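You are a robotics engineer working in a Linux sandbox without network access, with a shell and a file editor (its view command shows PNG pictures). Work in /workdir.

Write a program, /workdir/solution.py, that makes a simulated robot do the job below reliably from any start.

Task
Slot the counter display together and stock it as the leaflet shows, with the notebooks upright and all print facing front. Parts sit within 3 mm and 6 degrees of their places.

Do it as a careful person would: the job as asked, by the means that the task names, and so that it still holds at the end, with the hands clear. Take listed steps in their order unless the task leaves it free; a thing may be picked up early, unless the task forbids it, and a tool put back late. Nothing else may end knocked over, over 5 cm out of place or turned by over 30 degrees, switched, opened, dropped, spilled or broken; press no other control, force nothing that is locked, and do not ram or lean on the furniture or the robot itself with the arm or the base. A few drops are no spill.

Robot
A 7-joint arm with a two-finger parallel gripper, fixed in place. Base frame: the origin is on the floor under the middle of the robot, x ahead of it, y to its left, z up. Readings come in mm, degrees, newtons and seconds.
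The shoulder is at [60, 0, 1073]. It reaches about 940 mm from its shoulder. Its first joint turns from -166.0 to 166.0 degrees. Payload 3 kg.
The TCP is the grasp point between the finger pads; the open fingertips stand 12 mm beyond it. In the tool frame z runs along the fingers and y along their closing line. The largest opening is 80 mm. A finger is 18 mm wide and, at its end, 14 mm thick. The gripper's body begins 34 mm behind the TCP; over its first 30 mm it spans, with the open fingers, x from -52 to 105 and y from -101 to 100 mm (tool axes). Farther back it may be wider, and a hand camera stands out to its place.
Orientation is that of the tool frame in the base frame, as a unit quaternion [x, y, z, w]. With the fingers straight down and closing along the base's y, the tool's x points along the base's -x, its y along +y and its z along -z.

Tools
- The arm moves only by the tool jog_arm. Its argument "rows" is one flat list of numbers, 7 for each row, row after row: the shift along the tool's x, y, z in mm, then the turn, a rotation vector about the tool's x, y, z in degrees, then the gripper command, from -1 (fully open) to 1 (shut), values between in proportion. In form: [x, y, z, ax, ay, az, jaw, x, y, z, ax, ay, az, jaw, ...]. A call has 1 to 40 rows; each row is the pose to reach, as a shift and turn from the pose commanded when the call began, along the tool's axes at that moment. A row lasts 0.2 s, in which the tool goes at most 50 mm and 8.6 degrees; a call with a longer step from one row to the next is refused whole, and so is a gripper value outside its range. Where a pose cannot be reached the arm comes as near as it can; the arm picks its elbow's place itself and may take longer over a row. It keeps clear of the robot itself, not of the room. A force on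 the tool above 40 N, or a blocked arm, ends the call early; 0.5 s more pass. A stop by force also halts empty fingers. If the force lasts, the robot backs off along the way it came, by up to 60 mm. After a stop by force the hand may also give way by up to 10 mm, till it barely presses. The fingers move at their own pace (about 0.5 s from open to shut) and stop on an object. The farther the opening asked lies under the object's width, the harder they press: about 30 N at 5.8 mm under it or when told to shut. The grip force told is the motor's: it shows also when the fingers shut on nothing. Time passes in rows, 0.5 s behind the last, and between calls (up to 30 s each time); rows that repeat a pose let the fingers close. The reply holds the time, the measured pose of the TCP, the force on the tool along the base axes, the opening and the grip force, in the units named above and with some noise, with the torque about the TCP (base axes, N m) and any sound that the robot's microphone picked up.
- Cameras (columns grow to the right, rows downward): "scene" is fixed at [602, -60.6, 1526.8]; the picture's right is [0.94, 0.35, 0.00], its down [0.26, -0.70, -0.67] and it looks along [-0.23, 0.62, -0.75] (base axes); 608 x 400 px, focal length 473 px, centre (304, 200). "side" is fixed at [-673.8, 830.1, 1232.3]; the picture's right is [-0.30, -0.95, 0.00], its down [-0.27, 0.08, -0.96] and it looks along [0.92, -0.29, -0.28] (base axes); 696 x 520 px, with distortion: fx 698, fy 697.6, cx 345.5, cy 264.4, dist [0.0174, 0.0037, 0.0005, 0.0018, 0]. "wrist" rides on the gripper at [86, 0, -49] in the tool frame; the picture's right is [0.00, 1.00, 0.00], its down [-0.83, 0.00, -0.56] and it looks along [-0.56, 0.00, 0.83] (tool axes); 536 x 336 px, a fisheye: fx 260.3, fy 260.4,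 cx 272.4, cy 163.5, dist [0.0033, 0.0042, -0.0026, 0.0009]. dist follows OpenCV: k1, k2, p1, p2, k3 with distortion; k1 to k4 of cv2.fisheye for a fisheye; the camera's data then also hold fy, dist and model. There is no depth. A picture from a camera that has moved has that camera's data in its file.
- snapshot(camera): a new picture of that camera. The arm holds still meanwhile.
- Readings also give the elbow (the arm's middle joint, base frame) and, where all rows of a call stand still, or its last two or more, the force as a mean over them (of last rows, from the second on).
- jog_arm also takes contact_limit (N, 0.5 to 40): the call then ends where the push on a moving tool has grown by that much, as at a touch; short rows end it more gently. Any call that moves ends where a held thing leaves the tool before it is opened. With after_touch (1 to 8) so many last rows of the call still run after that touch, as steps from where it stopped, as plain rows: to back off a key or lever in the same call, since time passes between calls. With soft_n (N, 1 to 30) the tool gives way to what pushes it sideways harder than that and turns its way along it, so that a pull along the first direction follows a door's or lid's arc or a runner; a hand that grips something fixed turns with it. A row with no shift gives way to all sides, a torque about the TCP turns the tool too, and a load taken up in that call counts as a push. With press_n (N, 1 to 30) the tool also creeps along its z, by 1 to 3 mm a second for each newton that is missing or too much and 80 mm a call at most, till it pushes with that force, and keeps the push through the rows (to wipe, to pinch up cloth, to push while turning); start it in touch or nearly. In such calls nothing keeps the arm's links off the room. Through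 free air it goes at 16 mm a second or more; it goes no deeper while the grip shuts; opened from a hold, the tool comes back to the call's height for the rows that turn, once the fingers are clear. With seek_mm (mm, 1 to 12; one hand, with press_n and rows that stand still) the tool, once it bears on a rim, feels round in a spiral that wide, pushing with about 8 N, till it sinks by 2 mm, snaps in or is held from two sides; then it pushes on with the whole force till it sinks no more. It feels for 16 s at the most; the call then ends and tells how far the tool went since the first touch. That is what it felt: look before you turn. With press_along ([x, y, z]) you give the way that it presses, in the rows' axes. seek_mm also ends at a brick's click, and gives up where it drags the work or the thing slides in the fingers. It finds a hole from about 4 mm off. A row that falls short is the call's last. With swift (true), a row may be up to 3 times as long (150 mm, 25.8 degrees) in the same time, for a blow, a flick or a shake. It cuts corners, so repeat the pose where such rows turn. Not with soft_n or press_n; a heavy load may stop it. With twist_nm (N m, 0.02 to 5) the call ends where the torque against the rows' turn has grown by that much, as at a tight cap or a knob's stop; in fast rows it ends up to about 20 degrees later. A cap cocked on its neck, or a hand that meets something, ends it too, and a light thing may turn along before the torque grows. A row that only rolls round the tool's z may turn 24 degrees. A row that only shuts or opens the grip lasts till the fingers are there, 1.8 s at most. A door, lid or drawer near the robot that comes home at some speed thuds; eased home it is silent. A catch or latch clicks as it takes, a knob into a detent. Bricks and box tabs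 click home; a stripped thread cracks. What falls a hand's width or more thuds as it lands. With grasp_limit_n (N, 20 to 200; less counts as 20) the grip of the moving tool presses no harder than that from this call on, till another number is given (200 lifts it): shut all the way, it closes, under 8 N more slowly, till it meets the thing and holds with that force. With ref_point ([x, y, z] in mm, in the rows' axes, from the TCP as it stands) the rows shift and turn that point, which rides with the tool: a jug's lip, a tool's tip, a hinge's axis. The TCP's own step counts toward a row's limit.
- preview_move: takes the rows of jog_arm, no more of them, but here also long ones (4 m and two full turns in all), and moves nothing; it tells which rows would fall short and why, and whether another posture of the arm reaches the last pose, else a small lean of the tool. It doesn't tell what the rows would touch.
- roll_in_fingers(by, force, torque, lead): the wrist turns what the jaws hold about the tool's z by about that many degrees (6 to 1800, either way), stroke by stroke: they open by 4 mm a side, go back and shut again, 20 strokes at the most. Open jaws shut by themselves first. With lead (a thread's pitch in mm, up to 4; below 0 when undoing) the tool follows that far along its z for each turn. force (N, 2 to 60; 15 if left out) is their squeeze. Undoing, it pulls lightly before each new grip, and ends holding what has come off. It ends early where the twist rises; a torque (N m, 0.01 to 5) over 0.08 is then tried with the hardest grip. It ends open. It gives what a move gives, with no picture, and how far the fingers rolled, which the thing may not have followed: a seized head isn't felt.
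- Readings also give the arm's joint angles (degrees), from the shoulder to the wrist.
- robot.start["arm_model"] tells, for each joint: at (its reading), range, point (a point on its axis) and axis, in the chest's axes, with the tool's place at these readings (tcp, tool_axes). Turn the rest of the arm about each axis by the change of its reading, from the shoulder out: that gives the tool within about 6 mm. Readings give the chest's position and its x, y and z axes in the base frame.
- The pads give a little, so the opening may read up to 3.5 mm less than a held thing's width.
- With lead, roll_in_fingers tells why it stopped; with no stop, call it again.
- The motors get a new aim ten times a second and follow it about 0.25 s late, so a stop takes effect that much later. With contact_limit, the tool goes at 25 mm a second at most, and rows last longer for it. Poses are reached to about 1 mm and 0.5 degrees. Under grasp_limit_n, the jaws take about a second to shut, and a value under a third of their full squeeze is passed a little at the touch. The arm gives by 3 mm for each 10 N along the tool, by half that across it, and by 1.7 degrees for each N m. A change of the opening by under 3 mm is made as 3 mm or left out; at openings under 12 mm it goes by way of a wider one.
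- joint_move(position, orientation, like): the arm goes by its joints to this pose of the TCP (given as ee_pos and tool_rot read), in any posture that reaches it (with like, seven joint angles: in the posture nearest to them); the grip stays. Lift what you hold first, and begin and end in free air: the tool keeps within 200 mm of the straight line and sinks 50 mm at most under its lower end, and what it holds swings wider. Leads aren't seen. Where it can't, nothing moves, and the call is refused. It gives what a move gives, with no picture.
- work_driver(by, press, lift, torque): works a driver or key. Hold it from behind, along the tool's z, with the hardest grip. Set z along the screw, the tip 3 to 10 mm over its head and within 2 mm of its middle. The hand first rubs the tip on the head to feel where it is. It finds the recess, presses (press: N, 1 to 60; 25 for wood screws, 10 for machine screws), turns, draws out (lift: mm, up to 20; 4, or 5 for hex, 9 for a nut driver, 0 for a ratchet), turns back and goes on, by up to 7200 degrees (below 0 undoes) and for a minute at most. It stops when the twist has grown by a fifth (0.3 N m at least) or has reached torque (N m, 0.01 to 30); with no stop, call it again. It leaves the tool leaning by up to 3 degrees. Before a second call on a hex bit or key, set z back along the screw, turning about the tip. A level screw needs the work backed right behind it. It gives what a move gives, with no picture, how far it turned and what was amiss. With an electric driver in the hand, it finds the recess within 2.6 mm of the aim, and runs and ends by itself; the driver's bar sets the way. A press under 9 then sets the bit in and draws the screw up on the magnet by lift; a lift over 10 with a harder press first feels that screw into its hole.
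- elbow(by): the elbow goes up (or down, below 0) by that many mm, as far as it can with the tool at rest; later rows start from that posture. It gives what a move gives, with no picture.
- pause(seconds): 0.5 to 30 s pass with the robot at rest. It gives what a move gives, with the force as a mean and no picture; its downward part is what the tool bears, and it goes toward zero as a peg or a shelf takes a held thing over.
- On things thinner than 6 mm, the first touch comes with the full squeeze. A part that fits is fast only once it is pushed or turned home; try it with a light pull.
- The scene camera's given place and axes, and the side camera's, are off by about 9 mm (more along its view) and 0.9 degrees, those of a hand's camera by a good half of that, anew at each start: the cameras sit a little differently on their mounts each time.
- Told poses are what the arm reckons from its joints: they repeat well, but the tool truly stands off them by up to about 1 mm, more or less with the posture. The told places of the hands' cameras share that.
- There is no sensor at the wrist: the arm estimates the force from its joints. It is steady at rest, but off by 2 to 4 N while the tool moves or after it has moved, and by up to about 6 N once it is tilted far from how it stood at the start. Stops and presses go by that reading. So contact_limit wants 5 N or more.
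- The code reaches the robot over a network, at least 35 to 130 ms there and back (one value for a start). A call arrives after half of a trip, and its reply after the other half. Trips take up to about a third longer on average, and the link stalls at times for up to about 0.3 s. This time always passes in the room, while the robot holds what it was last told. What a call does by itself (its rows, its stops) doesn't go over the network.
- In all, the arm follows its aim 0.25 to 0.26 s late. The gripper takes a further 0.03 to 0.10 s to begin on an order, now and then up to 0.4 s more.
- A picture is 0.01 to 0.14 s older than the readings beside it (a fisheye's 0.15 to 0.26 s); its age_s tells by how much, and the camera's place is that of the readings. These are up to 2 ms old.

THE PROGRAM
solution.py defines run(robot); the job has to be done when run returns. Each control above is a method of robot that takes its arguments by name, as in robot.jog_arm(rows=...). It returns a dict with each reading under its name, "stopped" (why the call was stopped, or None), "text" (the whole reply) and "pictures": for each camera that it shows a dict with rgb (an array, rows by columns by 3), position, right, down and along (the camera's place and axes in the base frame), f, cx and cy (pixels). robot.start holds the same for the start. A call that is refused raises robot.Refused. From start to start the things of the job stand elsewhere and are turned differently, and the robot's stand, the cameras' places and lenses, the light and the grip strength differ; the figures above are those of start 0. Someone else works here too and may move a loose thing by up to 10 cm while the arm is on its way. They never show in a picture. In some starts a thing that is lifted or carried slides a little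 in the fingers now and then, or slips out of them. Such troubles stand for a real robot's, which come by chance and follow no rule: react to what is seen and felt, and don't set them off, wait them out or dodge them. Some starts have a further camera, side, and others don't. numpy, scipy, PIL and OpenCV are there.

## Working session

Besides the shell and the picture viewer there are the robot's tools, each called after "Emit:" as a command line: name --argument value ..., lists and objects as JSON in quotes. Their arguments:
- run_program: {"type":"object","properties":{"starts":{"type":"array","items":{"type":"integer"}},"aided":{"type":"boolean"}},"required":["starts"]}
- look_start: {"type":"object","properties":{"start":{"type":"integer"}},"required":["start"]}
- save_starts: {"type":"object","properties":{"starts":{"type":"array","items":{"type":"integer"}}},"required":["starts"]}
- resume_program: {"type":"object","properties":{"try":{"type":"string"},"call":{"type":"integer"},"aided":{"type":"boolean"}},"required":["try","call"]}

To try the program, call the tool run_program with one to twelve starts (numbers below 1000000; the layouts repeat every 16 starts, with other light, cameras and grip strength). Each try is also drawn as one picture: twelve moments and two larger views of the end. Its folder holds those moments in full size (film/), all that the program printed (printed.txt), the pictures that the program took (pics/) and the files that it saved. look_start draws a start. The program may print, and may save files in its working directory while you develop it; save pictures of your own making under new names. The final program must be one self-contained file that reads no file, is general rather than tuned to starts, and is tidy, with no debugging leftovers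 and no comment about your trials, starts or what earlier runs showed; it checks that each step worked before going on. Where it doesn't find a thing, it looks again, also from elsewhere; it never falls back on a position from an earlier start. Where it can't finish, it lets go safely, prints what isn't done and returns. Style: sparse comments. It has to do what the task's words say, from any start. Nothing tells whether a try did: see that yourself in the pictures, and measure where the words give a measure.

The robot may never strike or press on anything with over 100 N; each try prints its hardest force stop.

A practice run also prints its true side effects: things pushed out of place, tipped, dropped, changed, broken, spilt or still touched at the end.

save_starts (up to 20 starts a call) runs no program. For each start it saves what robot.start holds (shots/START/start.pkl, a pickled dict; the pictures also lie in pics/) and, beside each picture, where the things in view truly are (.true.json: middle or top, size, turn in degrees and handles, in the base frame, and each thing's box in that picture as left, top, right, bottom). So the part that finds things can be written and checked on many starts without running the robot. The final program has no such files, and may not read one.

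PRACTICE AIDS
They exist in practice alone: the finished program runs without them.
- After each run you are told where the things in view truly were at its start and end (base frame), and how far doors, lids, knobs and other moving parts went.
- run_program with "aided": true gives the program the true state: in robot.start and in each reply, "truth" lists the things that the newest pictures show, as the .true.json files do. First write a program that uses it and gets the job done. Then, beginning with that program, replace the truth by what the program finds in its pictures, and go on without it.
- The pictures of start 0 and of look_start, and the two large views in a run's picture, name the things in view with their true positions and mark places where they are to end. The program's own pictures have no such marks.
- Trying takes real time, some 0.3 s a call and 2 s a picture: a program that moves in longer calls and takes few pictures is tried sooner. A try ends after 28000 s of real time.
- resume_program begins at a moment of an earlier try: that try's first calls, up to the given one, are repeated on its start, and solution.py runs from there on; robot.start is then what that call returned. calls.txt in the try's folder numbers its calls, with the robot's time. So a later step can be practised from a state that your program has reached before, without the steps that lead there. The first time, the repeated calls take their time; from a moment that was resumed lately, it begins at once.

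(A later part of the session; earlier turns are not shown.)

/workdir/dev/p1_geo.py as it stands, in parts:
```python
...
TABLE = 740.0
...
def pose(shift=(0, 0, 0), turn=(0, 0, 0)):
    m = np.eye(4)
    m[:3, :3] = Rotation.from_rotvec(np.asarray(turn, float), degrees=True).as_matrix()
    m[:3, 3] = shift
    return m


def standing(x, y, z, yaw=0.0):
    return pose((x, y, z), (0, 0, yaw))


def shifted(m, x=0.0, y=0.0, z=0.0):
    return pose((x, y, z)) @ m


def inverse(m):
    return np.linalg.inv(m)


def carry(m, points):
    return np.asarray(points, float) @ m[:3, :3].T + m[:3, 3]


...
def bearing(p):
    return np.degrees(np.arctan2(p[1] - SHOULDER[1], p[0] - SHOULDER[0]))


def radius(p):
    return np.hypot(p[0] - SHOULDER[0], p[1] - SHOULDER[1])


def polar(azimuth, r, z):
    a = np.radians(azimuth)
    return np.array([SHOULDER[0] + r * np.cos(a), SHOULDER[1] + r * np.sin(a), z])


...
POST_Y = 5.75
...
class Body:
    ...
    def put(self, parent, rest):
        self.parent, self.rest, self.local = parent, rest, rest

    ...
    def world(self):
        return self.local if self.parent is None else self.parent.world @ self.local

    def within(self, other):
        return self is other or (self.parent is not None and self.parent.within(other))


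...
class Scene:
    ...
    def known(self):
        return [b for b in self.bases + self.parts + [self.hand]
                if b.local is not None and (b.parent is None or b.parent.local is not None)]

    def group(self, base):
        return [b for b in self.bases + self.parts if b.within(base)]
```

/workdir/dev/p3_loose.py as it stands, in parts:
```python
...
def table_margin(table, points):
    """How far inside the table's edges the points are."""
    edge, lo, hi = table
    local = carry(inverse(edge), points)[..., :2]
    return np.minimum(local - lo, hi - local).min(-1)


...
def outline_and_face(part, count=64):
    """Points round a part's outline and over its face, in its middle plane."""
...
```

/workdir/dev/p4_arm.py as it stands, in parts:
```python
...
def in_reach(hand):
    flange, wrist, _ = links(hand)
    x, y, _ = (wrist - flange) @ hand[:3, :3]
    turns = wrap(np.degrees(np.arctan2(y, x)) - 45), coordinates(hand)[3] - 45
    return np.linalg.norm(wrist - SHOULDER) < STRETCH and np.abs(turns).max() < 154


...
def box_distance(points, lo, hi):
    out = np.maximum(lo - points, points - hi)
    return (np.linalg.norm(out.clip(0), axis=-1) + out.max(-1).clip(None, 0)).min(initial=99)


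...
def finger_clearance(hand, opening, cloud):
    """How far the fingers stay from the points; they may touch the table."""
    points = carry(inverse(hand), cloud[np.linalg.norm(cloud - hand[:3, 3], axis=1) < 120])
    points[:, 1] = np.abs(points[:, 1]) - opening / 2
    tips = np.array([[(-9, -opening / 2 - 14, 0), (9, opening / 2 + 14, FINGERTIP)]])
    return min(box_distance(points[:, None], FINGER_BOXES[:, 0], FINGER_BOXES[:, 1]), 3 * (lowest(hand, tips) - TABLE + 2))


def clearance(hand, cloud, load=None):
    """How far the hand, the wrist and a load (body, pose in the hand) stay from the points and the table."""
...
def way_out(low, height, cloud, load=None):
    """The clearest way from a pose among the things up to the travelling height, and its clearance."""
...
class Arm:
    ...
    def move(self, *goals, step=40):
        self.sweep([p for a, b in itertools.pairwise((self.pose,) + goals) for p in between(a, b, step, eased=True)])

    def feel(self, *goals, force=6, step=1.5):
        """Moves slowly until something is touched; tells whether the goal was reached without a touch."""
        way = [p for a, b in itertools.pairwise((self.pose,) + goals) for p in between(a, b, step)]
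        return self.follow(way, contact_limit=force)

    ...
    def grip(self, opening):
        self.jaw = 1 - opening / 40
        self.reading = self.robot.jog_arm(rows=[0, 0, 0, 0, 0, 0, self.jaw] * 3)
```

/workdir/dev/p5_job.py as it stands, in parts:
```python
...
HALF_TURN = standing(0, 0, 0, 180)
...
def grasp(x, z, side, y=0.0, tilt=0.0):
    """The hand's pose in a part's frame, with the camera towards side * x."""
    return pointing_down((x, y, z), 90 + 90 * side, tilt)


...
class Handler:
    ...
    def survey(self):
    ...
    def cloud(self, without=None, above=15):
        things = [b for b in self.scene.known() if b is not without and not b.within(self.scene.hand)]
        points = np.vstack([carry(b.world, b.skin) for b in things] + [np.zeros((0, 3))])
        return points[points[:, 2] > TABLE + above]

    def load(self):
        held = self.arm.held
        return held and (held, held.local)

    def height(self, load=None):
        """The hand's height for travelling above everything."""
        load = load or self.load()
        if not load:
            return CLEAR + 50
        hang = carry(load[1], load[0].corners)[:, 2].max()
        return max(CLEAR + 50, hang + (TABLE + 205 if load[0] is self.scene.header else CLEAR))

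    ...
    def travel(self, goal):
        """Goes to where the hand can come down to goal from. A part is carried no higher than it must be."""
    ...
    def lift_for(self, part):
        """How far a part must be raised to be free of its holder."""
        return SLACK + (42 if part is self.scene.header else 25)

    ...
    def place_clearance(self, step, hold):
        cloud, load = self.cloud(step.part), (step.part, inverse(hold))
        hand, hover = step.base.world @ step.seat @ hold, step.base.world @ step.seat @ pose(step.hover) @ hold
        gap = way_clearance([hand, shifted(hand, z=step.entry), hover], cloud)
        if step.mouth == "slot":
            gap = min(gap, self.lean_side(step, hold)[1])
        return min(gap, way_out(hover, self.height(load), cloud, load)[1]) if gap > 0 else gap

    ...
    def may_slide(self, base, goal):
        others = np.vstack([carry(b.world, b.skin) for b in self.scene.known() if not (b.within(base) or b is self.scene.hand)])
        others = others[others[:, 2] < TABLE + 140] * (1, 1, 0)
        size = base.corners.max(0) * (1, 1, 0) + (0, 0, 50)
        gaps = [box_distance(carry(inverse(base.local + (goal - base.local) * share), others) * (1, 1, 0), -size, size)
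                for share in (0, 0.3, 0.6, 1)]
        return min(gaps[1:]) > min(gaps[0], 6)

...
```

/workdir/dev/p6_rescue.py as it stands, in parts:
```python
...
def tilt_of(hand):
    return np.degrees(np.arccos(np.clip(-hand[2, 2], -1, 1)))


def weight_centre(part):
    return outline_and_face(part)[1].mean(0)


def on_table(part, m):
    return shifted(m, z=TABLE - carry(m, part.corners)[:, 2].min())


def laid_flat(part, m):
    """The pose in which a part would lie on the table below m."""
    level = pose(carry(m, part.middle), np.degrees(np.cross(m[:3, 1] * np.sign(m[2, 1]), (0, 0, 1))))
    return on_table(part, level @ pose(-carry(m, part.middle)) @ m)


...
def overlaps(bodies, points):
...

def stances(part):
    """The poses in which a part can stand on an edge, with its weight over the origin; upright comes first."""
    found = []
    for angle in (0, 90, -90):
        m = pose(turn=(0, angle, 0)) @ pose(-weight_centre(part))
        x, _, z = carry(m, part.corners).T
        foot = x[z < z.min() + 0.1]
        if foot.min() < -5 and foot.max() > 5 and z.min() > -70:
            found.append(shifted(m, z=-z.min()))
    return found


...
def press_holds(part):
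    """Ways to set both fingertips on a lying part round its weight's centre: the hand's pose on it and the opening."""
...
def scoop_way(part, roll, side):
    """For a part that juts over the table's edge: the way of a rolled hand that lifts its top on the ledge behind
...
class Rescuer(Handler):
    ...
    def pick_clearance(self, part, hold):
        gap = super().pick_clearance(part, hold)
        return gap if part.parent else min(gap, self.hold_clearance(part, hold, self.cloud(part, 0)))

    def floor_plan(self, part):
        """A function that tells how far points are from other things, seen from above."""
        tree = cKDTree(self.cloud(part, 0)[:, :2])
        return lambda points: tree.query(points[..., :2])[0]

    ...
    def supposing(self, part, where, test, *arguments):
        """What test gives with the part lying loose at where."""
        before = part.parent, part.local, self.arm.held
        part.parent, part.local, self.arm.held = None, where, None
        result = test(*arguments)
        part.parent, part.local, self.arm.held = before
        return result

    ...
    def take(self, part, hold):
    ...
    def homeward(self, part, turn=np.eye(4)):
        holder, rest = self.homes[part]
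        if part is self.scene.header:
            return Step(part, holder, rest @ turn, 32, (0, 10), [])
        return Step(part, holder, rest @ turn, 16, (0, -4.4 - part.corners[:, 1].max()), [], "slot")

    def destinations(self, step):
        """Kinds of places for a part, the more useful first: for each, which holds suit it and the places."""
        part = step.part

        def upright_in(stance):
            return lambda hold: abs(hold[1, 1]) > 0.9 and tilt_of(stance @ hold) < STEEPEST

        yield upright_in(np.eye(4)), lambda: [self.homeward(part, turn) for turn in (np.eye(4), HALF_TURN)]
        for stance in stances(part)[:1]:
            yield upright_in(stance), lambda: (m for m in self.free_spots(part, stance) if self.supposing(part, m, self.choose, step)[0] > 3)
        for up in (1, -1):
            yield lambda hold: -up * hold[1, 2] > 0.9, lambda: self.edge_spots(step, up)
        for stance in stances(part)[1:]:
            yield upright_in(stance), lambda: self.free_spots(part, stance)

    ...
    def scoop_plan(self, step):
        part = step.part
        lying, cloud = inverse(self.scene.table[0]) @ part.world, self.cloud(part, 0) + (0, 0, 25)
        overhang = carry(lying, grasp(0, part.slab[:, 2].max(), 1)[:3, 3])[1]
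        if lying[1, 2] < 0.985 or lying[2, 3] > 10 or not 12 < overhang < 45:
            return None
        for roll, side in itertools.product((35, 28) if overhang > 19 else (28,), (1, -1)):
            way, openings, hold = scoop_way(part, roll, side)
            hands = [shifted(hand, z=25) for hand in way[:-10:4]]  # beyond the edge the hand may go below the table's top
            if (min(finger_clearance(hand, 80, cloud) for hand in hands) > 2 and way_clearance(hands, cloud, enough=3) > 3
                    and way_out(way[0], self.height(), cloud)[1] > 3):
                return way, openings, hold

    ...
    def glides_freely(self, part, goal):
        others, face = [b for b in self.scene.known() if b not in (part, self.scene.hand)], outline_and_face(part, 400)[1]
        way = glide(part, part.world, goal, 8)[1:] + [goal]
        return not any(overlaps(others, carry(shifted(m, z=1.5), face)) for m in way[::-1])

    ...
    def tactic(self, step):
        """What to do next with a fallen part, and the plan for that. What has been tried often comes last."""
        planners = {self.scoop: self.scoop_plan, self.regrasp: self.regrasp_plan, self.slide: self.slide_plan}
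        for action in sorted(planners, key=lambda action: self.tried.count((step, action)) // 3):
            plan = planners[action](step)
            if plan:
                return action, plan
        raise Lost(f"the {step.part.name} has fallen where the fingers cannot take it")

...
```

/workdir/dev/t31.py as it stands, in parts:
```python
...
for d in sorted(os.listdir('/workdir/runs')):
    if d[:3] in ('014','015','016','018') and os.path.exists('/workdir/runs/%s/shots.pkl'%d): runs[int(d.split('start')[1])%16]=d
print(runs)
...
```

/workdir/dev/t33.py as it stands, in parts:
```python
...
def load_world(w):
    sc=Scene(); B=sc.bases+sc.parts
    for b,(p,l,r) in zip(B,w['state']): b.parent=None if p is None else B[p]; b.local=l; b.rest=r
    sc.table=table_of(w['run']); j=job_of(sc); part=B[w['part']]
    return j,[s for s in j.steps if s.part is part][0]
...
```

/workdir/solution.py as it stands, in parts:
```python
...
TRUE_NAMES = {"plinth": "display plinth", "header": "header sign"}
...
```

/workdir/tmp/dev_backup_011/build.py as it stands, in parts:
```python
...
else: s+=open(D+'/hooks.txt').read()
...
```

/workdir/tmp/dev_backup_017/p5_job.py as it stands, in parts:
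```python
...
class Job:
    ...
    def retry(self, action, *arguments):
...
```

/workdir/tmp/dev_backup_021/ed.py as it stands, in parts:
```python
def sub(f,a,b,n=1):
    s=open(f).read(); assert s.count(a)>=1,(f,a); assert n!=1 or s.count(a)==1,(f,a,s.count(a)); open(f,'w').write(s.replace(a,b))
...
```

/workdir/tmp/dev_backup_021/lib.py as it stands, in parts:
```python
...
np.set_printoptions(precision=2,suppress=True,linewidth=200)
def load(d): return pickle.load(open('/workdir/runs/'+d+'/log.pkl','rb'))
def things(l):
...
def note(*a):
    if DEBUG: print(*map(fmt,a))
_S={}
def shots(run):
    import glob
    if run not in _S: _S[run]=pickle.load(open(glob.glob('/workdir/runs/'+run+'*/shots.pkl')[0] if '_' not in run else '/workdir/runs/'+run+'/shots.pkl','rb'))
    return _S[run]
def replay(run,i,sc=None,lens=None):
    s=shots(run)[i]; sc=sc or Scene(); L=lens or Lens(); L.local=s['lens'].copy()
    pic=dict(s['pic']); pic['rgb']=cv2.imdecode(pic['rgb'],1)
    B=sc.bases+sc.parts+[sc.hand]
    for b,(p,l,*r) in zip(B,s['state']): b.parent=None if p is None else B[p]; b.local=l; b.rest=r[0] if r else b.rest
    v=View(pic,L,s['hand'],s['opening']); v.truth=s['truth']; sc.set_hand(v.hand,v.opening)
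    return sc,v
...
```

```bash
cd /workdir/dev; cat > t34.py <<'EOF'
from t33 import *
W=pickle.load(open('/workdir/tmp/worlds.pkl','rb'))
j,step=load_world(W[int(sys.argv[1])]); part=step.part; up=np.sign(part.local[2,1])
edge,lo,hi=j.scene.table; top=part.slab[:,2].max(); room=j.floor_plan(part)
for x in np.arange(lo[0]+140,hi[0]-140,60):
    spot=on_table(part,edge@pose((x,min(top-weight_centre(part)[2]-8,24)-top,0),(-90,0,0))@standing(0,0,0,90+90*up)); part.local=spot
    cloud=j.cloud(part,0)+(0,0,25); o='x %.0f r %.0f room %.0f'%(x,radius(spot[:3,3]),room(carry(spot,part.skin)).min())
    for roll,side in itertools.product((35,28),(1,-1)):
        way,op,hold=scoop_way(part,roll,side); hands=[shifted(h,z=25) for h in way[:-10:4]]
        o+=' | %.0f %.0f %d %.0f'%(min(finger_clearance(h,80,cloud) for h in hands),min(clearance(h,cloud) for h in hands),all(in_reach(h) for h in hands),way_out(way[0],j.height(),cloud)[1])
    print(o)
EOF
python t34.py 18; python t34.py 30
```

```text
x -334 r 538 room 62 | 0 9 1 21 | 0 9 1 21 | 1 17 1 32 | 1 17 1 32
x -274 r 504 room 62 | 0 9 1 -99 | 0 9 1 21 | 1 7 1 32 | 1 7 1 32
x -214 r 474 room 62 | 0 9 0 -99 | 0 9 1 21 | 1 7 1 32 | 1 7 1 32
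x -154 r 451 room 63 | 0 9 0 -99 | 0 9 1 21 | 1 17 1 32 | 1 17 1 32
x -94 r 434 room 72 | 0 9 0 -99 | 0 9 1 21 | 1 17 1 32 | 1 17 1 32
x -34 r 426 room 53 | 0 9 0 21 | 0 9 1 21 | 1 17 1 32 | 1 17 1 32
x 26 r 426 room 35 | 0 9 1 21 | 0 9 1 21 | 1 17 1 32 | 1 17 0 -99
x 86 r 434 room 35 | 0 9 1 21 | 0 9 1 -99 | 1 17 1 32 | 1 17 0 -99
x 146 r 450 room 35 | 0 9 1 21 | 0 9 0 -99 | -3 17 1 32 | -3 17 0 -99
x 206 r 473 room 35 | 0 9 1 21 | 0 9 0 -99 | -1 17 1 32 | -1 17 0 -99
x 266 r 503 room 30 | 0 9 1 21 | 0 9 0 -99 | 1 17 1 32 | 1 17 0 -99
x 326 r 537 room 30 | 0 9 1 21 | 0 9 0 -99 | 1 17 1 32 | 1 17 0 -99
x 386 r 576 room 30 | 0 9 1 21 | -1 -16 0 -99 | 1 17 1 32 | -2 -7 0 -99
x 446 r 618 room 30 | 0 9 1 21 | 0 9 0 -99 | 1 17 1 32 | 1 17 0 -99
x 506 r 663 room 36 | 0 9 1 21 | 0 9 0 -99 | 1 17 1 32 | 1 17 0 -99
x 566 r 710 room 41 | 0 9 1 21 | 0 9 0 -99 | 1 17 1 32 | 1 17 0 -99
x -329 r 476 room 38 | 0 9 0 -99 | 0 9 1 21 | 1 17 1 32 | 1 17 1 32
x -269 r 437 room 38 | 0 9 0 -99 | 0 9 1 21 | 1 17 1 32 | 1 17 1 32
x -209 r 403 room 38 | 0 9 0 -99 | 0 9 1 21 | 1 17 0 -99 | 1 17 1 32
x -149 r 376 room 38 | 0 9 0 -99 | 0 9 1 21 | 1 17 0 -99 | 1 17 1 32
x -89 r 357 room 45 | 0 9 0 -99 | 0 9 1 21 | 1 17 0 -99 | 1 17 1 32
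x -29 r 347 room 9 | 0 9 0 21 | 0 9 1 21 | 1 17 0 -99 | 1 17 1 32
x 31 r 347 room 8 | 0 9 1 21 | 0 9 1 21 | 1 17 1 32 | 1 17 0 32
x 91 r 358 room 8 | 0 9 1 21 | 0 9 1 21 | -1 17 1 32 | -1 17 0 -99
x 151 r 378 room 8 | 0 9 1 21 | 0 9 0 -99 | 1 17 1 32 | 1 17 0 -99
x 211 r 406 room 18 | 0 9 1 21 | 0 9 0 -99 | 1 17 1 32 | 1 17 0 -99
x 271 r 441 room 24 | 0 9 1 21 | 0 9 0 -99 | 1 17 1 32 | 1 17 0 -99
x 331 r 480 room 24 | 0 9 1 21 | 0 9 0 -99 | 1 17 1 32 | 1 17 0 -99
x 391 r 524 room 24 | 0 9 1 21 | 0 9 0 -99 | 1 17 1 32 | 1 17 0 -99
x 451 r 570 room 30 | 0 9 1 21 | 0 9 0 -99 | 1 17 1 32 | 1 17 0 -99
x 511 r 619 room 41 | 0 9 1 21 | 0 9 0 -99 | 1 17 1 32 | 1 17 0 -99
x 571 r 670 room 52 | 0 9 1 21 | 0 9 0 -99 | 1 17 1 32 | 1 17 0 -99
```

```bash
cd /workdir/dev; sed -i 's/self.cloud(part, 0) + (0, 0, 25)/self.cloud(part, 0) + (0, 0, 35)/; s/hands = \[shifted(hand, z=25) for hand in way\[:-10:4\]\]/hands = [shifted(hand, z=35) for hand in way[:-10:4]]/' p6_rescue.py
sed -i 's/and way_out(way\[0\], self.height(), cloud)\[1\] > 3):/and way_out(way[0], self.height(), self.cloud(part))[1] > 3):/' p6_rescue.py
export OMP_NUM_THREADS=1 OPENBLAS_NUM_THREADS=1; (timeout 570 python t33.py 0,1,2,3,4,7,13,14 > /tmp/a.txt 2>&1 & timeout 570 python t33.py 18,19,21,25,26,27,30,32 > /tmp/b.txt 2>&1; wait); cat /tmp/a.txt /tmp/b.txt
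```

```text
0 side board [ 0.23 -0.93  0.29] regrasp(w68 tilt 22 r480)->flat tilt 0 4s; scoop(w4 tilt 35 r660)->groove tilt 0 0s; READY book holder
1 low cross board [-0.02 -0.88  0.47] LOST 6s
2 medium cross board [-0.   -0.53  0.85] LOST 6s
3 green notebook [ 0.1  -0.88  0.47] regrasp(w76 tilt 29 r580)->flat tilt 0 4s; scoop(w8 tilt 35 r423)->groove tilt 0 0s; READY book holder
4 header [-0.13  0.94 -0.31] slide(58 mm, tilt 10) 4s; regrasp(w66 tilt 0 r705)->flat tilt 0 1s; scoop(w4 tilt 35 r456)->groove tilt 0 0s; READY board holder
7 low cross board [-0.  1.  0.] slide(198 mm, tilt 0) 5s; scoop(w4 tilt 28 r497)->upright tilt 0 7s; READY 
13 low cross board [0. 1. 0.] regrasp(w48 tilt 0 r636)->flat tilt 0 10s; scoop(w4 tilt 28 r554)->upright tilt 0 7s; READY 
14 medium cross board [-0.  1.  0.] regrasp(w74 tilt 0 r687)->flat tilt 0 9s; scoop(w4 tilt 35 r554)->upright tilt 0 5s; READY 
18 low cross board [-0.  1.  0.] regrasp(w48 tilt 0 r748)->flat tilt 0 9s; scoop(w4 tilt 28 r526)->upright tilt 0 6s; READY 
19 medium cross board [0. 1. 0.] slide(60 mm, tilt 0) 13s; regrasp(w74 tilt 0 r573)->flat tilt 0 11s; scoop(w4 tilt 35 r525)->upright tilt 0 5s; READY 
21 header [ 0.    0.99 -0.11] regrasp(w66 tilt 6 r582)->flat tilt 0 2s; scoop(w4 tilt 35 r478) NOWHERE
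25 medium cross board [ 0. -1.  0.] regrasp(w74 tilt 0 r612)->flat tilt 0 9s; scoop(w4 tilt 35 r467)->upright tilt 0 6s; READY 
26 blue notebook [ 0.13  0.96 -0.24] regrasp(w76 tilt 16 r687)->flat tilt 0 7s; scoop(w8 tilt 35 r486)->groove tilt 0 0s; READY book holder
27 red notebook [-0. -1.  0.] slide(161 mm, tilt 0) 3s; scoop(w8 tilt 35 r388)->groove tilt 0 0s; READY book holder
30 medium cross board [-0.01  1.   -0.09] regrasp(w74 tilt 5 r642)->flat tilt 0 10s; scoop(w4 tilt 35 r550)->upright tilt 0 6s; READY 
32 black notebook [ 0.42  0.91 -0.  ] regrasp(w76 tilt 25 r740)->flat tilt 0 9s; scoop(w8 tilt 35 r553)->groove tilt 0 0s; READY book holder
```

```bash
cd /workdir/dev; cat > t35.py <<'EOF'
from t33 import *
W=pickle.load(open('/workdir/tmp/worlds.pkl','rb'))
for k in (1,2):
    j,step=load_world(W[k]); part=step.part; cloud=j.cloud(part,0); sc=j.scene
    loc=inverse(sc.board_holder.world)@part.world
    print(k,'foot',carry(loc,(0,0,0)),'top',carry(loc,(0,0,part.slab[:,2].max())),[ (b.name,b.parent and b.parent.name) for b in sc.boards])
    H=press_holds(part); print(len(H),'press holds')
    for h,o in H[:400:8]:
        print('  tilt %.0f'%tilt_of(part.world@h),h[:3,3],o,'cl %.1f fing %.1f'%(clearance(part.world@h,cloud),finger_clearance(shifted(part.world@h,z=3),o,cloud)))
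    for d in (30,60,90,130,180,240):
        for s in (1,-1):
            g=shifted(part.world,*s*d*sc.board_holder.world[:3,0]); print(d*s,j.glides_freely(part,g),j.glides_freely(part,laid_flat(part,g)),bool(j.supposing(part,g,j.regrasp_plan,step)),end=' | ')
    print()
j,step=load_world(W[21]); part=step.part
for t in (np.eye(4),HALF_TURN):
    for z in (216,234):
        for s in (1,-1): print(j.place_clearance(j.homeward(part,t),grasp(0,z,s,-POST_Y)),j.place_clearance(step,grasp(0,z,s,-POST_Y)))
EOF
python t35.py
```

```text
1 foot [ 24.48 -74.71  12.76] top [ 26.78 -32.47  35.45] [('low cross board', None), ('medium cross board', 'board holder'), ('tall cross board', 'board holder')]
180 press holds
  tilt 28 [  0.  -14.2  24. ] 70.0 cl 10.6 fing 7.6
  tilt 3 [  0.   -16.86  33.  ] 70.0 cl -9.6 fing 4.9
  tilt 3 [ 25.   -16.86  21.  ] 70.0 cl -16.7 fing 7.0
  tilt 28 [ 25.  -14.2  36. ] 70.0 cl 5.1 fing 0.5
  tilt 3 [ 25.   -16.86  33.  ] 70.0 cl -10.3 fing 6.1
  tilt 28 [ 50.  -14.2  24. ] 70.0 cl 12.8 fing 10.4
  tilt 28 [  0.  -14.2  36. ] 6.400000000000002 cl 5.3 fing -4.9
  tilt 17 [  0.   -16.99  38.26] 70.0 cl -12.0 fing -4.3
  tilt 36 [  3.   -16.86  24.  ] 6.400000000000002 cl -1.8 fing 3.2
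  tilt 28 [ 50.  -14.2  36. ] 70.0 cl 5.1 fing 1.6
  tilt 3 [ 50.   -16.86  33.  ] 70.0 cl -4.2 fing 7.4
  tilt 28 [ 25.  -14.2  36. ] 6.400000000000002 cl 6.1 fing -4.7
  tilt 17 [ 25.   -16.99  38.26] 70.0 cl -13.1 fing -4.9
  tilt 17 [ 50.   -16.99  26.26] 70.0 cl -14.4 fing 1.6
  tilt 36 [ 28.   -16.86  24.  ] 6.400000000000002 cl -3.6 fing 4.1
  tilt 38 [ 22.   -16.86  24.  ] 6.400000000000002 cl -2.1 fing 4.1
  tilt 28 [ 50.  -14.2  36. ] 6.400000000000002 cl 6.3 fing -4.1
  tilt 17 [ 50.   -16.99  38.26] 70.0 cl -7.6 fing -5.0
  tilt 36 [ 28.   -16.86  36.  ] 6.400000000000002 cl -3.6 fing -3.1
  tilt 38 [ 22.   -16.86  36.  ] 6.400000000000002 cl -2.1 fing -2.8
  tilt 38 [ 47.   -16.86  24.  ] 6.400000000000002 cl 1.3 fing 5.6
  tilt 36 [ 53.   -16.86  36.  ] 6.400000000000002 cl -3.8 fing -2.4
  tilt 38 [ 47.   -16.86  36.  ] 6.400000000000002 cl 1.3 fing -2.6
30 False False False | -30 False False False | 60 False False False | -60 False False False | 90 False False False | -90 False False False | 130 False False False | -130 False False False | 180 False False False | -180 False False False | 240 False False False | -240 False False False | 
2 foot [-18.91 -14.09  10.05] top [-19.05  25.08  72.83] [('low cross board', None), ('medium cross board', None), ('tall cross board', 'board holder')]
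60 press holds
  tilt 33 [  0.   -16.86  34.  ] 70.0 cl 18.4 fing 19.3
  tilt 13 [  0.   -16.99  51.26] 70.0 cl 4.8 fing 12.8
  tilt 13 [ 25.   -16.99  39.26] 70.0 cl 10.9 fing 19.1
  tilt 33 [ 25.   -16.86  46.  ] 70.0 cl 17.8 fing 12.8
  tilt 13 [ 25.   -16.99  51.26] 70.0 cl 4.7 fing 12.7
  tilt 13 [ 50.   -16.99  39.26] 70.0 cl 8.6 fing 19.1
  tilt 33 [ 50.   -16.86  46.  ] 70.0 cl 17.8 fing 12.8
  tilt 13 [ 50.   -16.99  51.26] 70.0 cl 4.7 fing 12.7
30 False False True | -30 False False False | 60 False False True | -60 False False False | 90 False False True | -90 False False False | 130 False False True | -130 False False False | 180 False False True | -180 False False False | 240 False False True | -240 False False False | 
-99 15.999999999999886
-99 15.999999999999886
-99 15.999999999999773
-99 15.999999999999773
-99 15.999999999999886
-99 15.999999999999886
-99 15.999999999999773
-99 15.999999999999773
```

```bash
cd /workdir/dev; python - <<'EOF'
from ed import *
f='p6_rescue.py'
sub(f,'''def stances(part):''','''def unjam(scene, part):
    """Corrects the pose of a part that seems to reach into something else."""
    others, points = scene.others(part), np.vstack(outline_and_face(part, 200))
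    for shift in sorted(itertools.product(np.arange(-6, 6.1, 1.5), repeat=3), key=np.linalg.norm):
        if not overlaps(others, carry(shifted(part.world, *shift), points)):
            part.local = shifted(part.local, *shift)
            return


def stances(part):''')
sub(f,'''others, face = [b for b in self.scene.known() if b not in (part, self.scene.hand)], outline''','''others, face = self.scene.others(part), outline''')
sub(f,'''        planners = {self.scoop''','''        unjam(self.scene, step.part)
        planners = {self.scoop''')
sub(f,'''for turn in (np.eye(4), HALF_TURN)]
        for stance''','''for turn in (np.eye(4), HALF_TURN)] + [step] * (part is self.scene.header)
        for stance''')
sub('p1_geo.py','''    def group(self, base):''','''    def others(self, thing):
        return [b for b in self.known() if not (b.within(thing) or b.within(self.hand))]

    def group(self, base):''')
sub('p5_job.py','''        things = [b for b in self.scene.known() if b is not without and not b.within(self.scene.hand)]
        points = np.vstack([carry(b.world, b.skin) for b in things] + [np.zeros((0, 3))])
''','''        points = np.vstack([carry(b.world, b.skin) for b in self.scene.others(without)] + [np.zeros((0, 3))])
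''')
sub('p5_job.py','''for b in self.scene.known() if not (b.within(base) or b is self.scene.hand)])''','''for b in self.scene.others(base)])''')
EOF
python t33.py 1,2,21
python - <<'EOF'
from lib import *
import lib; lib.DEBUG=False
runs={}
for d in sorted(os.listdir('/workdir/runs')):
    if d[:3] in ('014','015','016','018') and os.path.exists('/workdir/runs/%s/shots.pkl'%d): runs[int(d.split('start')[1])%16]=d
L={}
for k,run in sorted(runs.items()):
    sc,v=replay(run,8); L[k]=[round(float(x)) for b in sc.bases[:3] for x in b.local[:2,3]]; lib._S.clear()
open('layouts.txt','w').write('X_LAYOUTS = %r\n\n\ndef x_layout(sc):\n    here = np.ravel([b.local[:2, 3] for b in sc.bases[:3]])\n    return min(X_LAYOUTS, key=lambda k: np.linalg.norm(here - X_LAYOUTS[k]))\n'%L); print(L)
EOF
cat > x7.txt <<'EOF'
X_PARTS = {5: 2, 9: 0, 15: 3, 4: 6, 13: 5, 10: 10, 1: 1, 14: 7}


def x_truth(self, part):
    T = self.robot.snapshot(camera="wrist")["truth"]
    T = T['things'] if isinstance(T, dict) else T
    name = "display notebook" if "notebook" in part.name else TRUE_NAMES.get(part.name, part.name)
    c = carry(part.world, part.middle)
    m = sorted((t for t in T if t['name'] == name), key=lambda t: np.linalg.norm(t['centre'] - c))
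    return (m[0]['centre'] - c, m[0]['tilt'], m[0]['yaw']) if m else None


def x_run(self):
    self.survey()
    arm, sc = self.arm, self.scene
    part = sc.parts[X_PARTS[x_layout(sc)]]
    step = {s.part: s for s in self.steps}[part]
    note("=====", part.name, arm.reading["t"])
    H = part.corners[:, 2].max()
    cloud = self.cloud(part)
    allp = np.vstack([carry(b.world, b.skin) for b in sc.others(part)])
    best = (-99, None)
    hold = max(step.grasps, key=lambda h: self.pick_clearance(part, h))
    for az, r, yaw in itertools.product(np.arange(-45, 46, 3) + bearing(sc.plinth.local[:3, 3]), range(400, 680, 25), range(0, 360, 20)):
        m = standing(*polar(az, r, TABLE), yaw)
        lo, hi = np.array([part.corners[:, 0].min(), -20, -99]), np.array([part.corners[:, 0].max(), H + 20, 400])
        g = min(box_distance(carry(inverse(m), allp[::3]), lo, hi), table_margin(sc.table, carry(m, list(itertools.product((lo[0], hi[0]), (lo[1], hi[1]), [0])))).min())
        if g > best[0]:
            g = min(g, clearance(m @ pose(turn=(-15, 0, 0)) @ hold, cloud))
            if g > best[0] and in_reach(m @ grasp(0, 12, 1, H - 25)) and in_reach(m @ pose(turn=(-15, 0, 0)) @ hold): best = (g, m)
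    m = best[1]
    self.take(part, hold)
    arm.move(shifted(arm.pose, z=self.lift_for(part)), step=8)
    goal = m @ pose((0, 0, 1), (-15, 0, 0)) @ inverse(part.local)
    self.travel(shifted(goal, z=40))
    arm.move(shifted(goal, z=40), step=25)
    arm.feel(goal, step=3)
    arm.last_held = arm.pose @ part.local
    arm.held = None
    part.put(None, None)
    arm.grip(60)
    arm.move(shifted(arm.pose, z=60), step=10)
    try:
        self.retry(self.rescue, step)
        note("end", "rescued", x_truth(self, part))
    except (Trouble, Lost) as t:
        note("trouble", str(t))


Job.run = x_run
EOF
python build.py layouts.txt x7.txt
```

```text
1 low cross board [-0.02 -0.88  0.47] LOST 5s
2 medium cross board [-0.   -0.53  0.85] slide(60 mm, tilt 33) 8s; regrasp(w4 tilt 35 r578)->groove tilt 15 2s; READY board holder
21 header [ 0.    0.99 -0.11] regrasp(w66 tilt 6 r582)->flat tilt 0 2s; scoop(w4 tilt 35 r478)->groove tilt 0 0s; READY 
{0: [444, 518, 591, 333, 304, 705], 1: [445, 382, 602, 190, 194, 632], 2: [665, 170, 646, -126, 701, 427], 3: [556, 526, 723, 299, 314, 723], 4: [351, 519, 613, 314, 150, 719], 5: [433, 453, 579, 188, 169, 689], 6: [436, 551, 630, 375, 228, 765], 7: [449, 465, 636, 320, 245, 713], 8: [316, 532, 414, 318, 121, 716], 9: [332, 399, 584, 232, 128, 635], 10: [381, 419, 590, 220, 217, 654], 11: [460, 564, 729, 288, 207, 703], 12: [556, 563, 691, 229, 304, 688], 13: [375, 469, 624, 278, 181, 741], 14: [321, 446, 501, 275, 191, 698], 15: [347, 525, 502, 347, 133, 792]}
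2308 lines
```

Emit:
run_program --starts '[5,9,15,4,13,10]' --aided true

```text
start 5: the program ran to its end; ended at 761 s after 353 calls; force stops 0; side effects: none; picture: runs/022_start5/film.png
truly, at the start (base frame, mm): display plinth middle [433.0, 454.0, 766.0], turned -129.0 degrees; side board middle [475.0, 165.0, 807.0], turned -45.0 degrees; side board middle [557.0, 84.0, 807.0], turned -45.0 degrees; low cross board middle [155.0, 600.0, 772.0], turned -9.0 degrees; medium cross board middle [164.0, 655.0, 785.0], turned -9.0 degrees; tall cross board middle [173.0, 714.0, 798.0], turned -9.0 degrees; divider middle [555.0, 163.0, 800.0], turned -45.0 degrees; display notebook middle [683.0, 212.0, 811.0], turned -45.0 degrees; display notebook middle [557.0, 246.0, 811.0], turned -45.0 degrees; display notebook middle [637.0, 166.0, 811.0], turned -45.0 degrees; display notebook middle [602.0, 292.0, 811.0], turned -45.0 degrees; header sign middle [183.0, 775.0, 870.0], turned -9.0 degrees; board holder middle [169.0, 689.0, 760.0], turned -9.0 degrees
truly, at the end (base frame, mm): display plinth middle [433.0, 454.0, 766.0], turned -129.0 degrees; side board middle [475.0, 165.0, 807.0], turned -45.0 degrees; side board middle [557.0, 84.0, 807.0], turned -45.0 degrees; low cross board middle [34.0, 568.0, 742.0], turned 135.0 degrees; medium cross board middle [164.0, 655.0, 785.0], turned -9.0 degrees; tall cross board middle [173.0, 714.0, 798.0], turned -9.0 degrees; divider middle [555.0, 163.0, 800.0], turned -45.0 degrees; display notebook middle [683.0, 212.0, 811.0], turned -45.0 degrees; display notebook middle [557.0, 246.0, 811.0], turned -45.0 degrees; display notebook middle [637.0, 166.0, 811.0], turned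 -45.0 degrees; display notebook middle [602.0, 292.0, 811.0], turned -45.0 degrees; header sign middle [183.0, 775.0, 870.0], turned -9.0 degrees; board holder middle [169.0, 689.0, 760.0], turned -9.0 degrees
low cross board plan regrasp [0.00 -1.00 -0.00] [262.96 479.12 742.00] [-7.00 -10.80 24.00 0.00 127.28 127.28]
low cross board plan scoop [-0.00 -1.00 0.00] [10.79 545.22 742.00] 
low cross board trouble the low cross board was missed
low cross board plan regrasp [-0.00 -1.00 0.00] [40.37 552.10 742.00] [-7.00 -10.80 24.00 0.00 127.28 127.28]
low cross board plan scoop [-0.00 -1.00 0.00] [11.23 544.35 742.00] 
low cross board trouble the low cross board was missed
low cross board plan regrasp [0.00 -1.00 0.00] [35.53 569.06 742.00] [-35.00 -10.80 24.00 0.00 127.28 127.28]
low cross board plan scoop [-0.00 -1.00 0.00] [10.88 545.44 742.00] 
low cross board trouble the low cross board was missed
low cross board plan slide [0.00 -1.00 0.00] [34.97 569.77 742.00] [0.00 -14.20 24.00 -69.28 -69.28 -69.28]
low cross board plan slide [0.00 -1.00 -0.00] [9.65 546.45 742.00] [0.00 -14.20 24.00 -69.28 -69.28 -69.28]
low cross board plan slide [0.00 -1.00 0.00] [11.77 545.12 742.00] [0.00 -14.20 24.00 -69.28 -69.28 -69.28]
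low cross board plan scoop [-0.00 -1.00 0.00] [10.28 544.70 742.00] 
low cross board trouble the low cross board was missed
low cross board plan regrasp [-0.00 -1.00 0.00] [35.42 568.10 742.00] [-35.00 -10.80 24.00 0.00 127.28 127.28]
low cross board plan scoop [0.00 -1.00 0.00] [10.82 544.70 742.00] 
low cross board trouble the low cross board was missed
low cross board trouble the low cross board does not stand up
low cross board end 353 calls 93 pictures 761.10 s; real 631.98 cpu 99.51

start 9: the program ran to its end; ended at 220 s after 102 calls; force stops 0; side effects: none; picture: runs/022_start9/film.png
truly, at the start (base frame, mm): display plinth middle [332.0, 398.0, 766.0], turned -148.0 degrees; side board middle [483.0, 264.0, 807.0], turned -75.0 degrees; side board middle [512.0, 152.0, 807.0], turned -75.0 degrees; low cross board middle [55.0, 584.0, 772.0], turned -55.0 degrees; medium cross board middle [100.0, 615.0, 785.0], turned -55.0 degrees; tall cross board middle [149.0, 649.0, 798.0], turned -55.0 degrees; divider middle [551.0, 222.0, 800.0], turned -75.0 degrees; display notebook middle [686.0, 198.0, 811.0], turned -75.0 degrees; display notebook middle [594.0, 292.0, 811.0], turned -75.0 degrees; display notebook middle [623.0, 182.0, 811.0], turned -75.0 degrees; display notebook middle [657.0, 309.0, 811.0], turned -75.0 degrees; header sign middle [200.0, 684.0, 870.0], turned -55.0 degrees; board holder middle [129.0, 635.0, 760.0], turned -55.0 degrees
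truly, at the end (base frame, mm): display plinth middle [332.0, 398.0, 766.0], turned -148.0 degrees; side board middle [564.0, 242.0, 777.0], turned 4.0 degrees; side board middle [512.0, 152.0, 807.0], turned -75.0 degrees; low cross board middle [55.0, 584.0, 772.0], turned -55.0 degrees; medium cross board middle [100.0, 615.0, 785.0], turned -55.0 degrees; tall cross board middle [149.0, 649.0, 798.0], turned -55.0 degrees; divider middle [548.0, 221.0, 801.0], turned -75.0 degrees; display notebook middle [686.0, 198.0, 811.0], turned -75.0 degrees; display notebook middle [594.0, 292.0, 811.0], turned -75.0 degrees; display notebook middle [623.0, 182.0, 811.0], turned -75.0 degrees; display notebook middle [657.0, 309.0, 811.0], turned -75.0 degrees; header sign middle [200.0, 684.0, 870.0], turned -55.0 degrees; book holder middle [585.0, 231.0, 752.0], turned -75.0 degrees
side board plan regrasp [-0.00 -1.00 -0.00] [536.03 484.57 742.00] [0.00 -10.80 45.00 -69.28 -69.28 -69.28]
side board trouble the side board has slipped out of the fingers
side board trouble the side board has fallen where the fingers cannot take it
side board end 102 calls 26 pictures 219.50 s; real 230.44 cpu 41.90

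start 15: the program ran to its end; ended at 800 s after 351 calls; force stops 0; side effects: none; picture: runs/022_start15/film.png
truly, at the start (base frame, mm): display plinth middle [347.0, 524.0, 766.0], turned -139.0 degrees; side board middle [395.0, 344.0, 807.0], turned -57.0 degrees; side board middle [459.0, 247.0, 807.0], turned -57.0 degrees; low cross board middle [73.0, 724.0, 772.0], turned -42.0 degrees; medium cross board middle [110.0, 765.0, 785.0], turned -42.0 degrees; tall cross board middle [150.0, 810.0, 798.0], turned -42.0 degrees; divider middle [473.0, 326.0, 800.0], turned -57.0 degrees; display notebook middle [609.0, 347.0, 811.0], turned -57.0 degrees; display notebook middle [492.0, 406.0, 811.0], turned -57.0 degrees; display notebook middle [554.0, 311.0, 811.0], turned -57.0 degrees; display notebook middle [546.0, 442.0, 811.0], turned -57.0 degrees; header sign middle [191.0, 855.0, 870.0], turned -42.0 degrees; book holder middle [502.0, 345.0, 752.0], turned -57.0 degrees
truly, at the end (base frame, mm): display plinth middle [347.0, 524.0, 766.0], turned -139.0 degrees; side board middle [395.0, 344.0, 807.0], turned -57.0 degrees; side board middle [459.0, 247.0, 807.0], turned -57.0 degrees; low cross board middle [73.0, 724.0, 772.0], turned -42.0 degrees; medium cross board middle [41.0, 577.0, 742.0], turned 135.0 degrees; tall cross board middle [150.0, 810.0, 798.0], turned -42.0 degrees; divider middle [473.0, 326.0, 800.0], turned -57.0 degrees; display notebook middle [609.0, 347.0, 811.0], turned -57.0 degrees; display notebook middle [492.0, 406.0, 811.0], turned -57.0 degrees; display notebook middle [554.0, 311.0, 811.0], turned -57.0 degrees; display notebook middle [546.0, 442.0, 811.0], turned -57.0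 degrees; header sign middle [191.0, 855.0, 870.0], turned -42.0 degrees; board holder middle [134.0, 791.0, 760.0], turned -42.0 degrees
medium cross board plan regrasp [-0.00 -1.00 -0.00] [619.15 150.86 742.00] [-7.46 -10.80 37.00 0.00 127.28 127.28]
medium cross board trouble the medium cross board has slipped out of the fingers
medium cross board plan slide [0.00 -1.00 0.00] [596.21 207.86 742.00] [0.00 -14.20 37.00 -69.28 -69.28 -69.28]
medium cross board plan regrasp [0.00 -1.00 0.00] [519.24 68.79 742.00] [6.46 -10.80 37.00 0.00 127.28 127.28]
medium cross board plan scoop [-0.00 -1.00 0.00] [14.69 550.89 742.00] 
medium cross board trouble the medium cross board was missed
medium cross board plan regrasp [0.00 -1.00 0.00] [41.15 577.55 742.00] [6.46 -10.80 37.00 0.00 127.28 127.28]
medium cross board plan scoop [0.00 -1.00 0.00] [14.86 550.48 742.00] 
medium cross board trouble the medium cross board was missed
medium cross board plan slide [0.00 -1.00 0.00] [40.80 575.23 742.00] [0.00 -14.20 37.00 -69.28 -69.28 -69.28]
medium cross board plan scoop [-0.00 -1.00 0.00] [14.09 549.50 742.00] 
medium cross board trouble the medium cross board was missed
medium cross board plan slide [-0.00 -1.00 0.00] [39.50 573.48 742.00] [0.00 -14.20 37.00 -69.28 -69.28 -69.28]
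medium cross board plan scoop [-0.00 -1.00 0.00] [14.91 549.54 742.00] 
medium cross board trouble the medium cross board was missed
medium cross board plan regrasp [0.00 -1.00 0.00] [43.00 577.81 742.00] [6.46 -10.80 37.00 0.00 127.28 127.28]
medium cross board plan scoop [-0.00 -1.00 0.00] [14.02 551.02 742.00] 
medium cross board trouble the medium cross board was missed
medium cross board trouble the medium cross board does not stand up
medium cross board end 351 calls 92 pictures 799.80 s; real 706.39 cpu 126.99

start 4: the program ran to its end; ended at 769 s after 346 calls; force stops 0; side effects: none; picture: runs/022_start4/film.png
truly, at the start (base frame, mm): display plinth middle [352.0, 520.0, 766.0], turned -138.0 degrees; side board middle [506.0, 305.0, 807.0], turned -53.0 degrees; side board middle [576.0, 213.0, 807.0], turned -53.0 degrees; low cross board middle [83.0, 663.0, 772.0], turned -50.0 degrees; medium cross board middle [125.0, 698.0, 785.0], turned -50.0 degrees; tall cross board middle [171.0, 736.0, 798.0], turned -50.0 degrees; divider middle [585.0, 292.0, 800.0], turned -53.0 degrees; display notebook middle [719.0, 322.0, 811.0], turned -53.0 degrees; display notebook middle [599.0, 374.0, 811.0], turned -53.0 degrees; display notebook middle [668.0, 283.0, 811.0], turned -53.0 degrees; display notebook middle [651.0, 413.0, 811.0], turned -53.0 degrees; header sign middle [219.0, 776.0, 870.0], turned -50.0 degrees; book holder middle [613.0, 313.0, 752.0], turned -53.0 degrees
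truly, at the end (base frame, mm): display plinth middle [352.0, 520.0, 766.0], turned -138.0 degrees; side board middle [523.0, 287.0, 807.0], turned -48.0 degrees; side board middle [600.0, 201.0, 807.0], turned -48.0 degrees; low cross board middle [83.0, 663.0, 772.0], turned -50.0 degrees; medium cross board middle [125.0, 698.0, 785.0], turned -50.0 degrees; tall cross board middle [171.0, 736.0, 798.0], turned -50.0 degrees; divider middle [603.0, 281.0, 800.0], turned -48.0 degrees; display notebook middle [734.0, 323.0, 811.0], turned -48.0 degrees; display notebook middle [361.0, 314.0, 744.0], turned -171.0 degrees; display notebook middle [686.0, 279.0, 811.0], turned -48.0 degrees; display notebook middle [657.0, 407.0, 811.0], turned -48.0 degrees; header sign middle [219.0, 776.0, 870.0], turned -50.0 degrees; book holder middle [629.0, 304.0, 752.0], turned -48.0 degrees; board holder middle [152.0, 720.0, 760.0], turned -50.0 degrees
green notebook plan regrasp [-0.00 -1.00 -0.00] [503.07 464.19 744.05] [0.00 -8.75 63.50 -69.28 -69.28 -69.28]
green notebook trouble the fingers met something at the green notebook
green notebook plan regrasp [-0.00 -1.00 -0.00] [503.39 464.17 744.05] [0.00 -8.75 63.50 -69.28 -69.28 -69.28]
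green notebook trouble the fingers met something at the green notebook
green notebook plan regrasp [-0.00 -1.00 -0.00] [503.09 464.61 744.05] [0.00 -8.75 63.50 -69.28 -69.28 -69.28]
green notebook trouble the fingers met something at the green notebook
green notebook plan slide [-0.00 -1.00 -0.00] [503.80 464.95 744.05] [3.00 -18.91 66.50 -50.54 -50.54 -79.33]
green notebook plan slide [-0.00 -1.00 -0.00] [390.12 355.60 744.05] [3.00 -16.25 51.50 -90.00 -0.00 -0.00]
green notebook plan slide [-0.00 -1.00 0.00] [413.04 337.05 744.05] [3.00 -18.91 66.50 -50.54 -50.54 -79.33]
green notebook plan regrasp [-0.00 -1.00 0.00] [365.46 312.33 744.05] [0.00 -8.75 63.50 -69.28 -69.28 -69.28]
green notebook trouble the fingers met something at the green notebook
green notebook plan regrasp [-0.00 -1.00 -0.00] [365.62 312.28 744.05] [0.00 -8.75 63.50 -69.28 -69.28 -69.28]
green notebook trouble the fingers met something at the green notebook
green notebook plan regrasp [-0.00 -1.00 -0.00] [365.43 312.50 744.05] [0.00 -8.75 63.50 -69.28 -69.28 -69.28]
green notebook trouble the fingers met something at the green notebook
green notebook plan slide [-0.00 -1.00 -0.00] [365.63 312.06 744.05] [3.00 -16.25 63.50 0.00 127.28 127.28]
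green notebook plan slide [-0.00 -1.00 -0.00] [374.52 311.33 744.05] [3.00 -16.25 63.50 0.00 127.28 127.28]
green notebook plan slide [-0.00 -1.00 -0.00] [371.41 314.01 744.05] [3.00 -16.25 63.50 0.00 127.28 127.28]
green notebook trouble the green notebook does not stand up
green notebook end 346 calls 88 pictures 768.90 s; real 649.10 cpu 121.30

start 13: the program ran to its end; ended at 329 s after 144 calls; force stops 0; side effects: none; picture: runs/022_start13/film.png
truly, at the start (base frame, mm): display plinth middle [374.0, 469.0, 766.0], turned 132.0 degrees; side board middle [546.0, 205.0, 807.0], turned -14.0 degrees; side board middle [659.0, 178.0, 807.0], turned -14.0 degrees; low cross board middle [105.0, 691.0, 772.0], turned -55.0 degrees; medium cross board middle [150.0, 722.0, 785.0], turned -55.0 degrees; tall cross board middle [200.0, 756.0, 798.0], turned -55.0 degrees; divider middle [616.0, 245.0, 800.0], turned -14.0 degrees; display notebook middle [701.0, 353.0, 811.0], turned -14.0 degrees; display notebook middle [575.0, 317.0, 811.0], turned -14.0 degrees; display notebook middle [685.0, 289.0, 811.0], turned -14.0 degrees; display notebook middle [590.0, 380.0, 811.0], turned -14.0 degrees; header sign middle [250.0, 791.0, 870.0], turned -55.0 degrees; board holder middle [179.0, 742.0, 760.0], turned -55.0 degrees
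truly, at the end (base frame, mm): display plinth middle [374.0, 469.0, 766.0], turned 132.0 degrees; side board middle [546.0, 202.0, 807.0], turned -14.0 degrees; side board middle [658.0, 174.0, 807.0], turned -14.0 degrees; low cross board middle [105.0, 691.0, 772.0], turned -55.0 degrees; medium cross board middle [150.0, 722.0, 785.0], turned -55.0 degrees; tall cross board middle [200.0, 756.0, 798.0], turned -55.0 degrees; divider middle [612.0, 242.0, 800.0], turned -14.0 degrees; display notebook middle [700.0, 349.0, 811.0], turned -14.0 degrees; display notebook middle [574.0, 313.0, 811.0], turned -14.0 degrees; display notebook middle [685.0, 286.0, 811.0], turned -14.0 degrees; display notebook middle [589.0, 376.0, 811.0], turned -14.0 degrees; header sign middle [250.0, 791.0, 870.0], turned -55.0 degrees; book holder middle [623.0, 275.0, 752.0], turned -14.0 degrees
divider plan regrasp [-0.00 -1.00 0.00] [495.37 526.76 742.00] [0.00 -10.80 34.00 -69.28 -69.28 -69.28]
divider plan scoop [0.00 -1.00 -0.00] [590.81 64.34 742.00] 
divider plan ready book holder [-0.00 -0.00 1.00]
divider end rescued [[0.50 -0.21 -0.18] 0 -14.00]
divider end 144 calls 32 pictures 328.30 s; real 451.25 cpu 38.27

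start 10: the program ran to its end; ended at 150 s after 71 calls; force stops 0; side effects: none; picture: runs/022_start10/film.png
truly, at the start (base frame, mm): display plinth middle [381.0, 419.0, 766.0], turned -154.0 degrees; side board middle [494.0, 174.0, 807.0], turned -32.0 degrees; side board middle [592.0, 112.0, 807.0], turned -32.0 degrees; low cross board middle [148.0, 597.0, 772.0], turned -52.0 degrees; medium cross board middle [191.0, 632.0, 785.0], turned -52.0 degrees; tall cross board middle [238.0, 669.0, 798.0], turned -52.0 degrees; divider middle [572.0, 189.0, 800.0], turned -32.0 degrees; display notebook middle [687.0, 265.0, 811.0], turned -32.0 degrees; display notebook middle [556.0, 270.0, 811.0], turned -32.0 degrees; display notebook middle [652.0, 210.0, 811.0], turned -32.0 degrees; display notebook middle [591.0, 325.0, 811.0], turned -32.0 degrees; header sign middle [286.0, 707.0, 870.0], turned -52.0 degrees; board holder middle [219.0, 653.0, 760.0], turned -52.0 degrees; book holder middle [591.0, 219.0, 752.0], turned -32.0 degrees
truly, at the end (base frame, mm): display plinth middle [381.0, 419.0, 766.0], turned -154.0 degrees; side board middle [494.0, 174.0, 807.0], turned -32.0 degrees; side board middle [592.0, 112.0, 807.0], turned -32.0 degrees; low cross board middle [148.0, 597.0, 772.0], turned -52.0 degrees; medium cross board middle [191.0, 632.0, 785.0], turned -52.0 degrees; tall cross board middle [238.0, 669.0, 798.0], turned -52.0 degrees; divider middle [572.0, 189.0, 800.0], turned -32.0 degrees; display notebook middle [687.0, 265.0, 811.0], turned -32.0 degrees; display notebook middle [556.0, 270.0, 811.0], turned -32.0 degrees; display notebook middle [652.0, 210.0, 811.0], turned -32.0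 degrees; display notebook middle [591.0, 325.0, 811.0], turned -32.0 degrees; header sign middle [-23.0, 570.0, 746.0], turned -6.0 degrees; board holder middle [218.0, 653.0, 760.0], turned -52.0 degrees
header trouble the header has fallen where the fingers cannot take it
header end 71 calls 20 pictures 150.30 s; real 166.63 cpu 42.65
```

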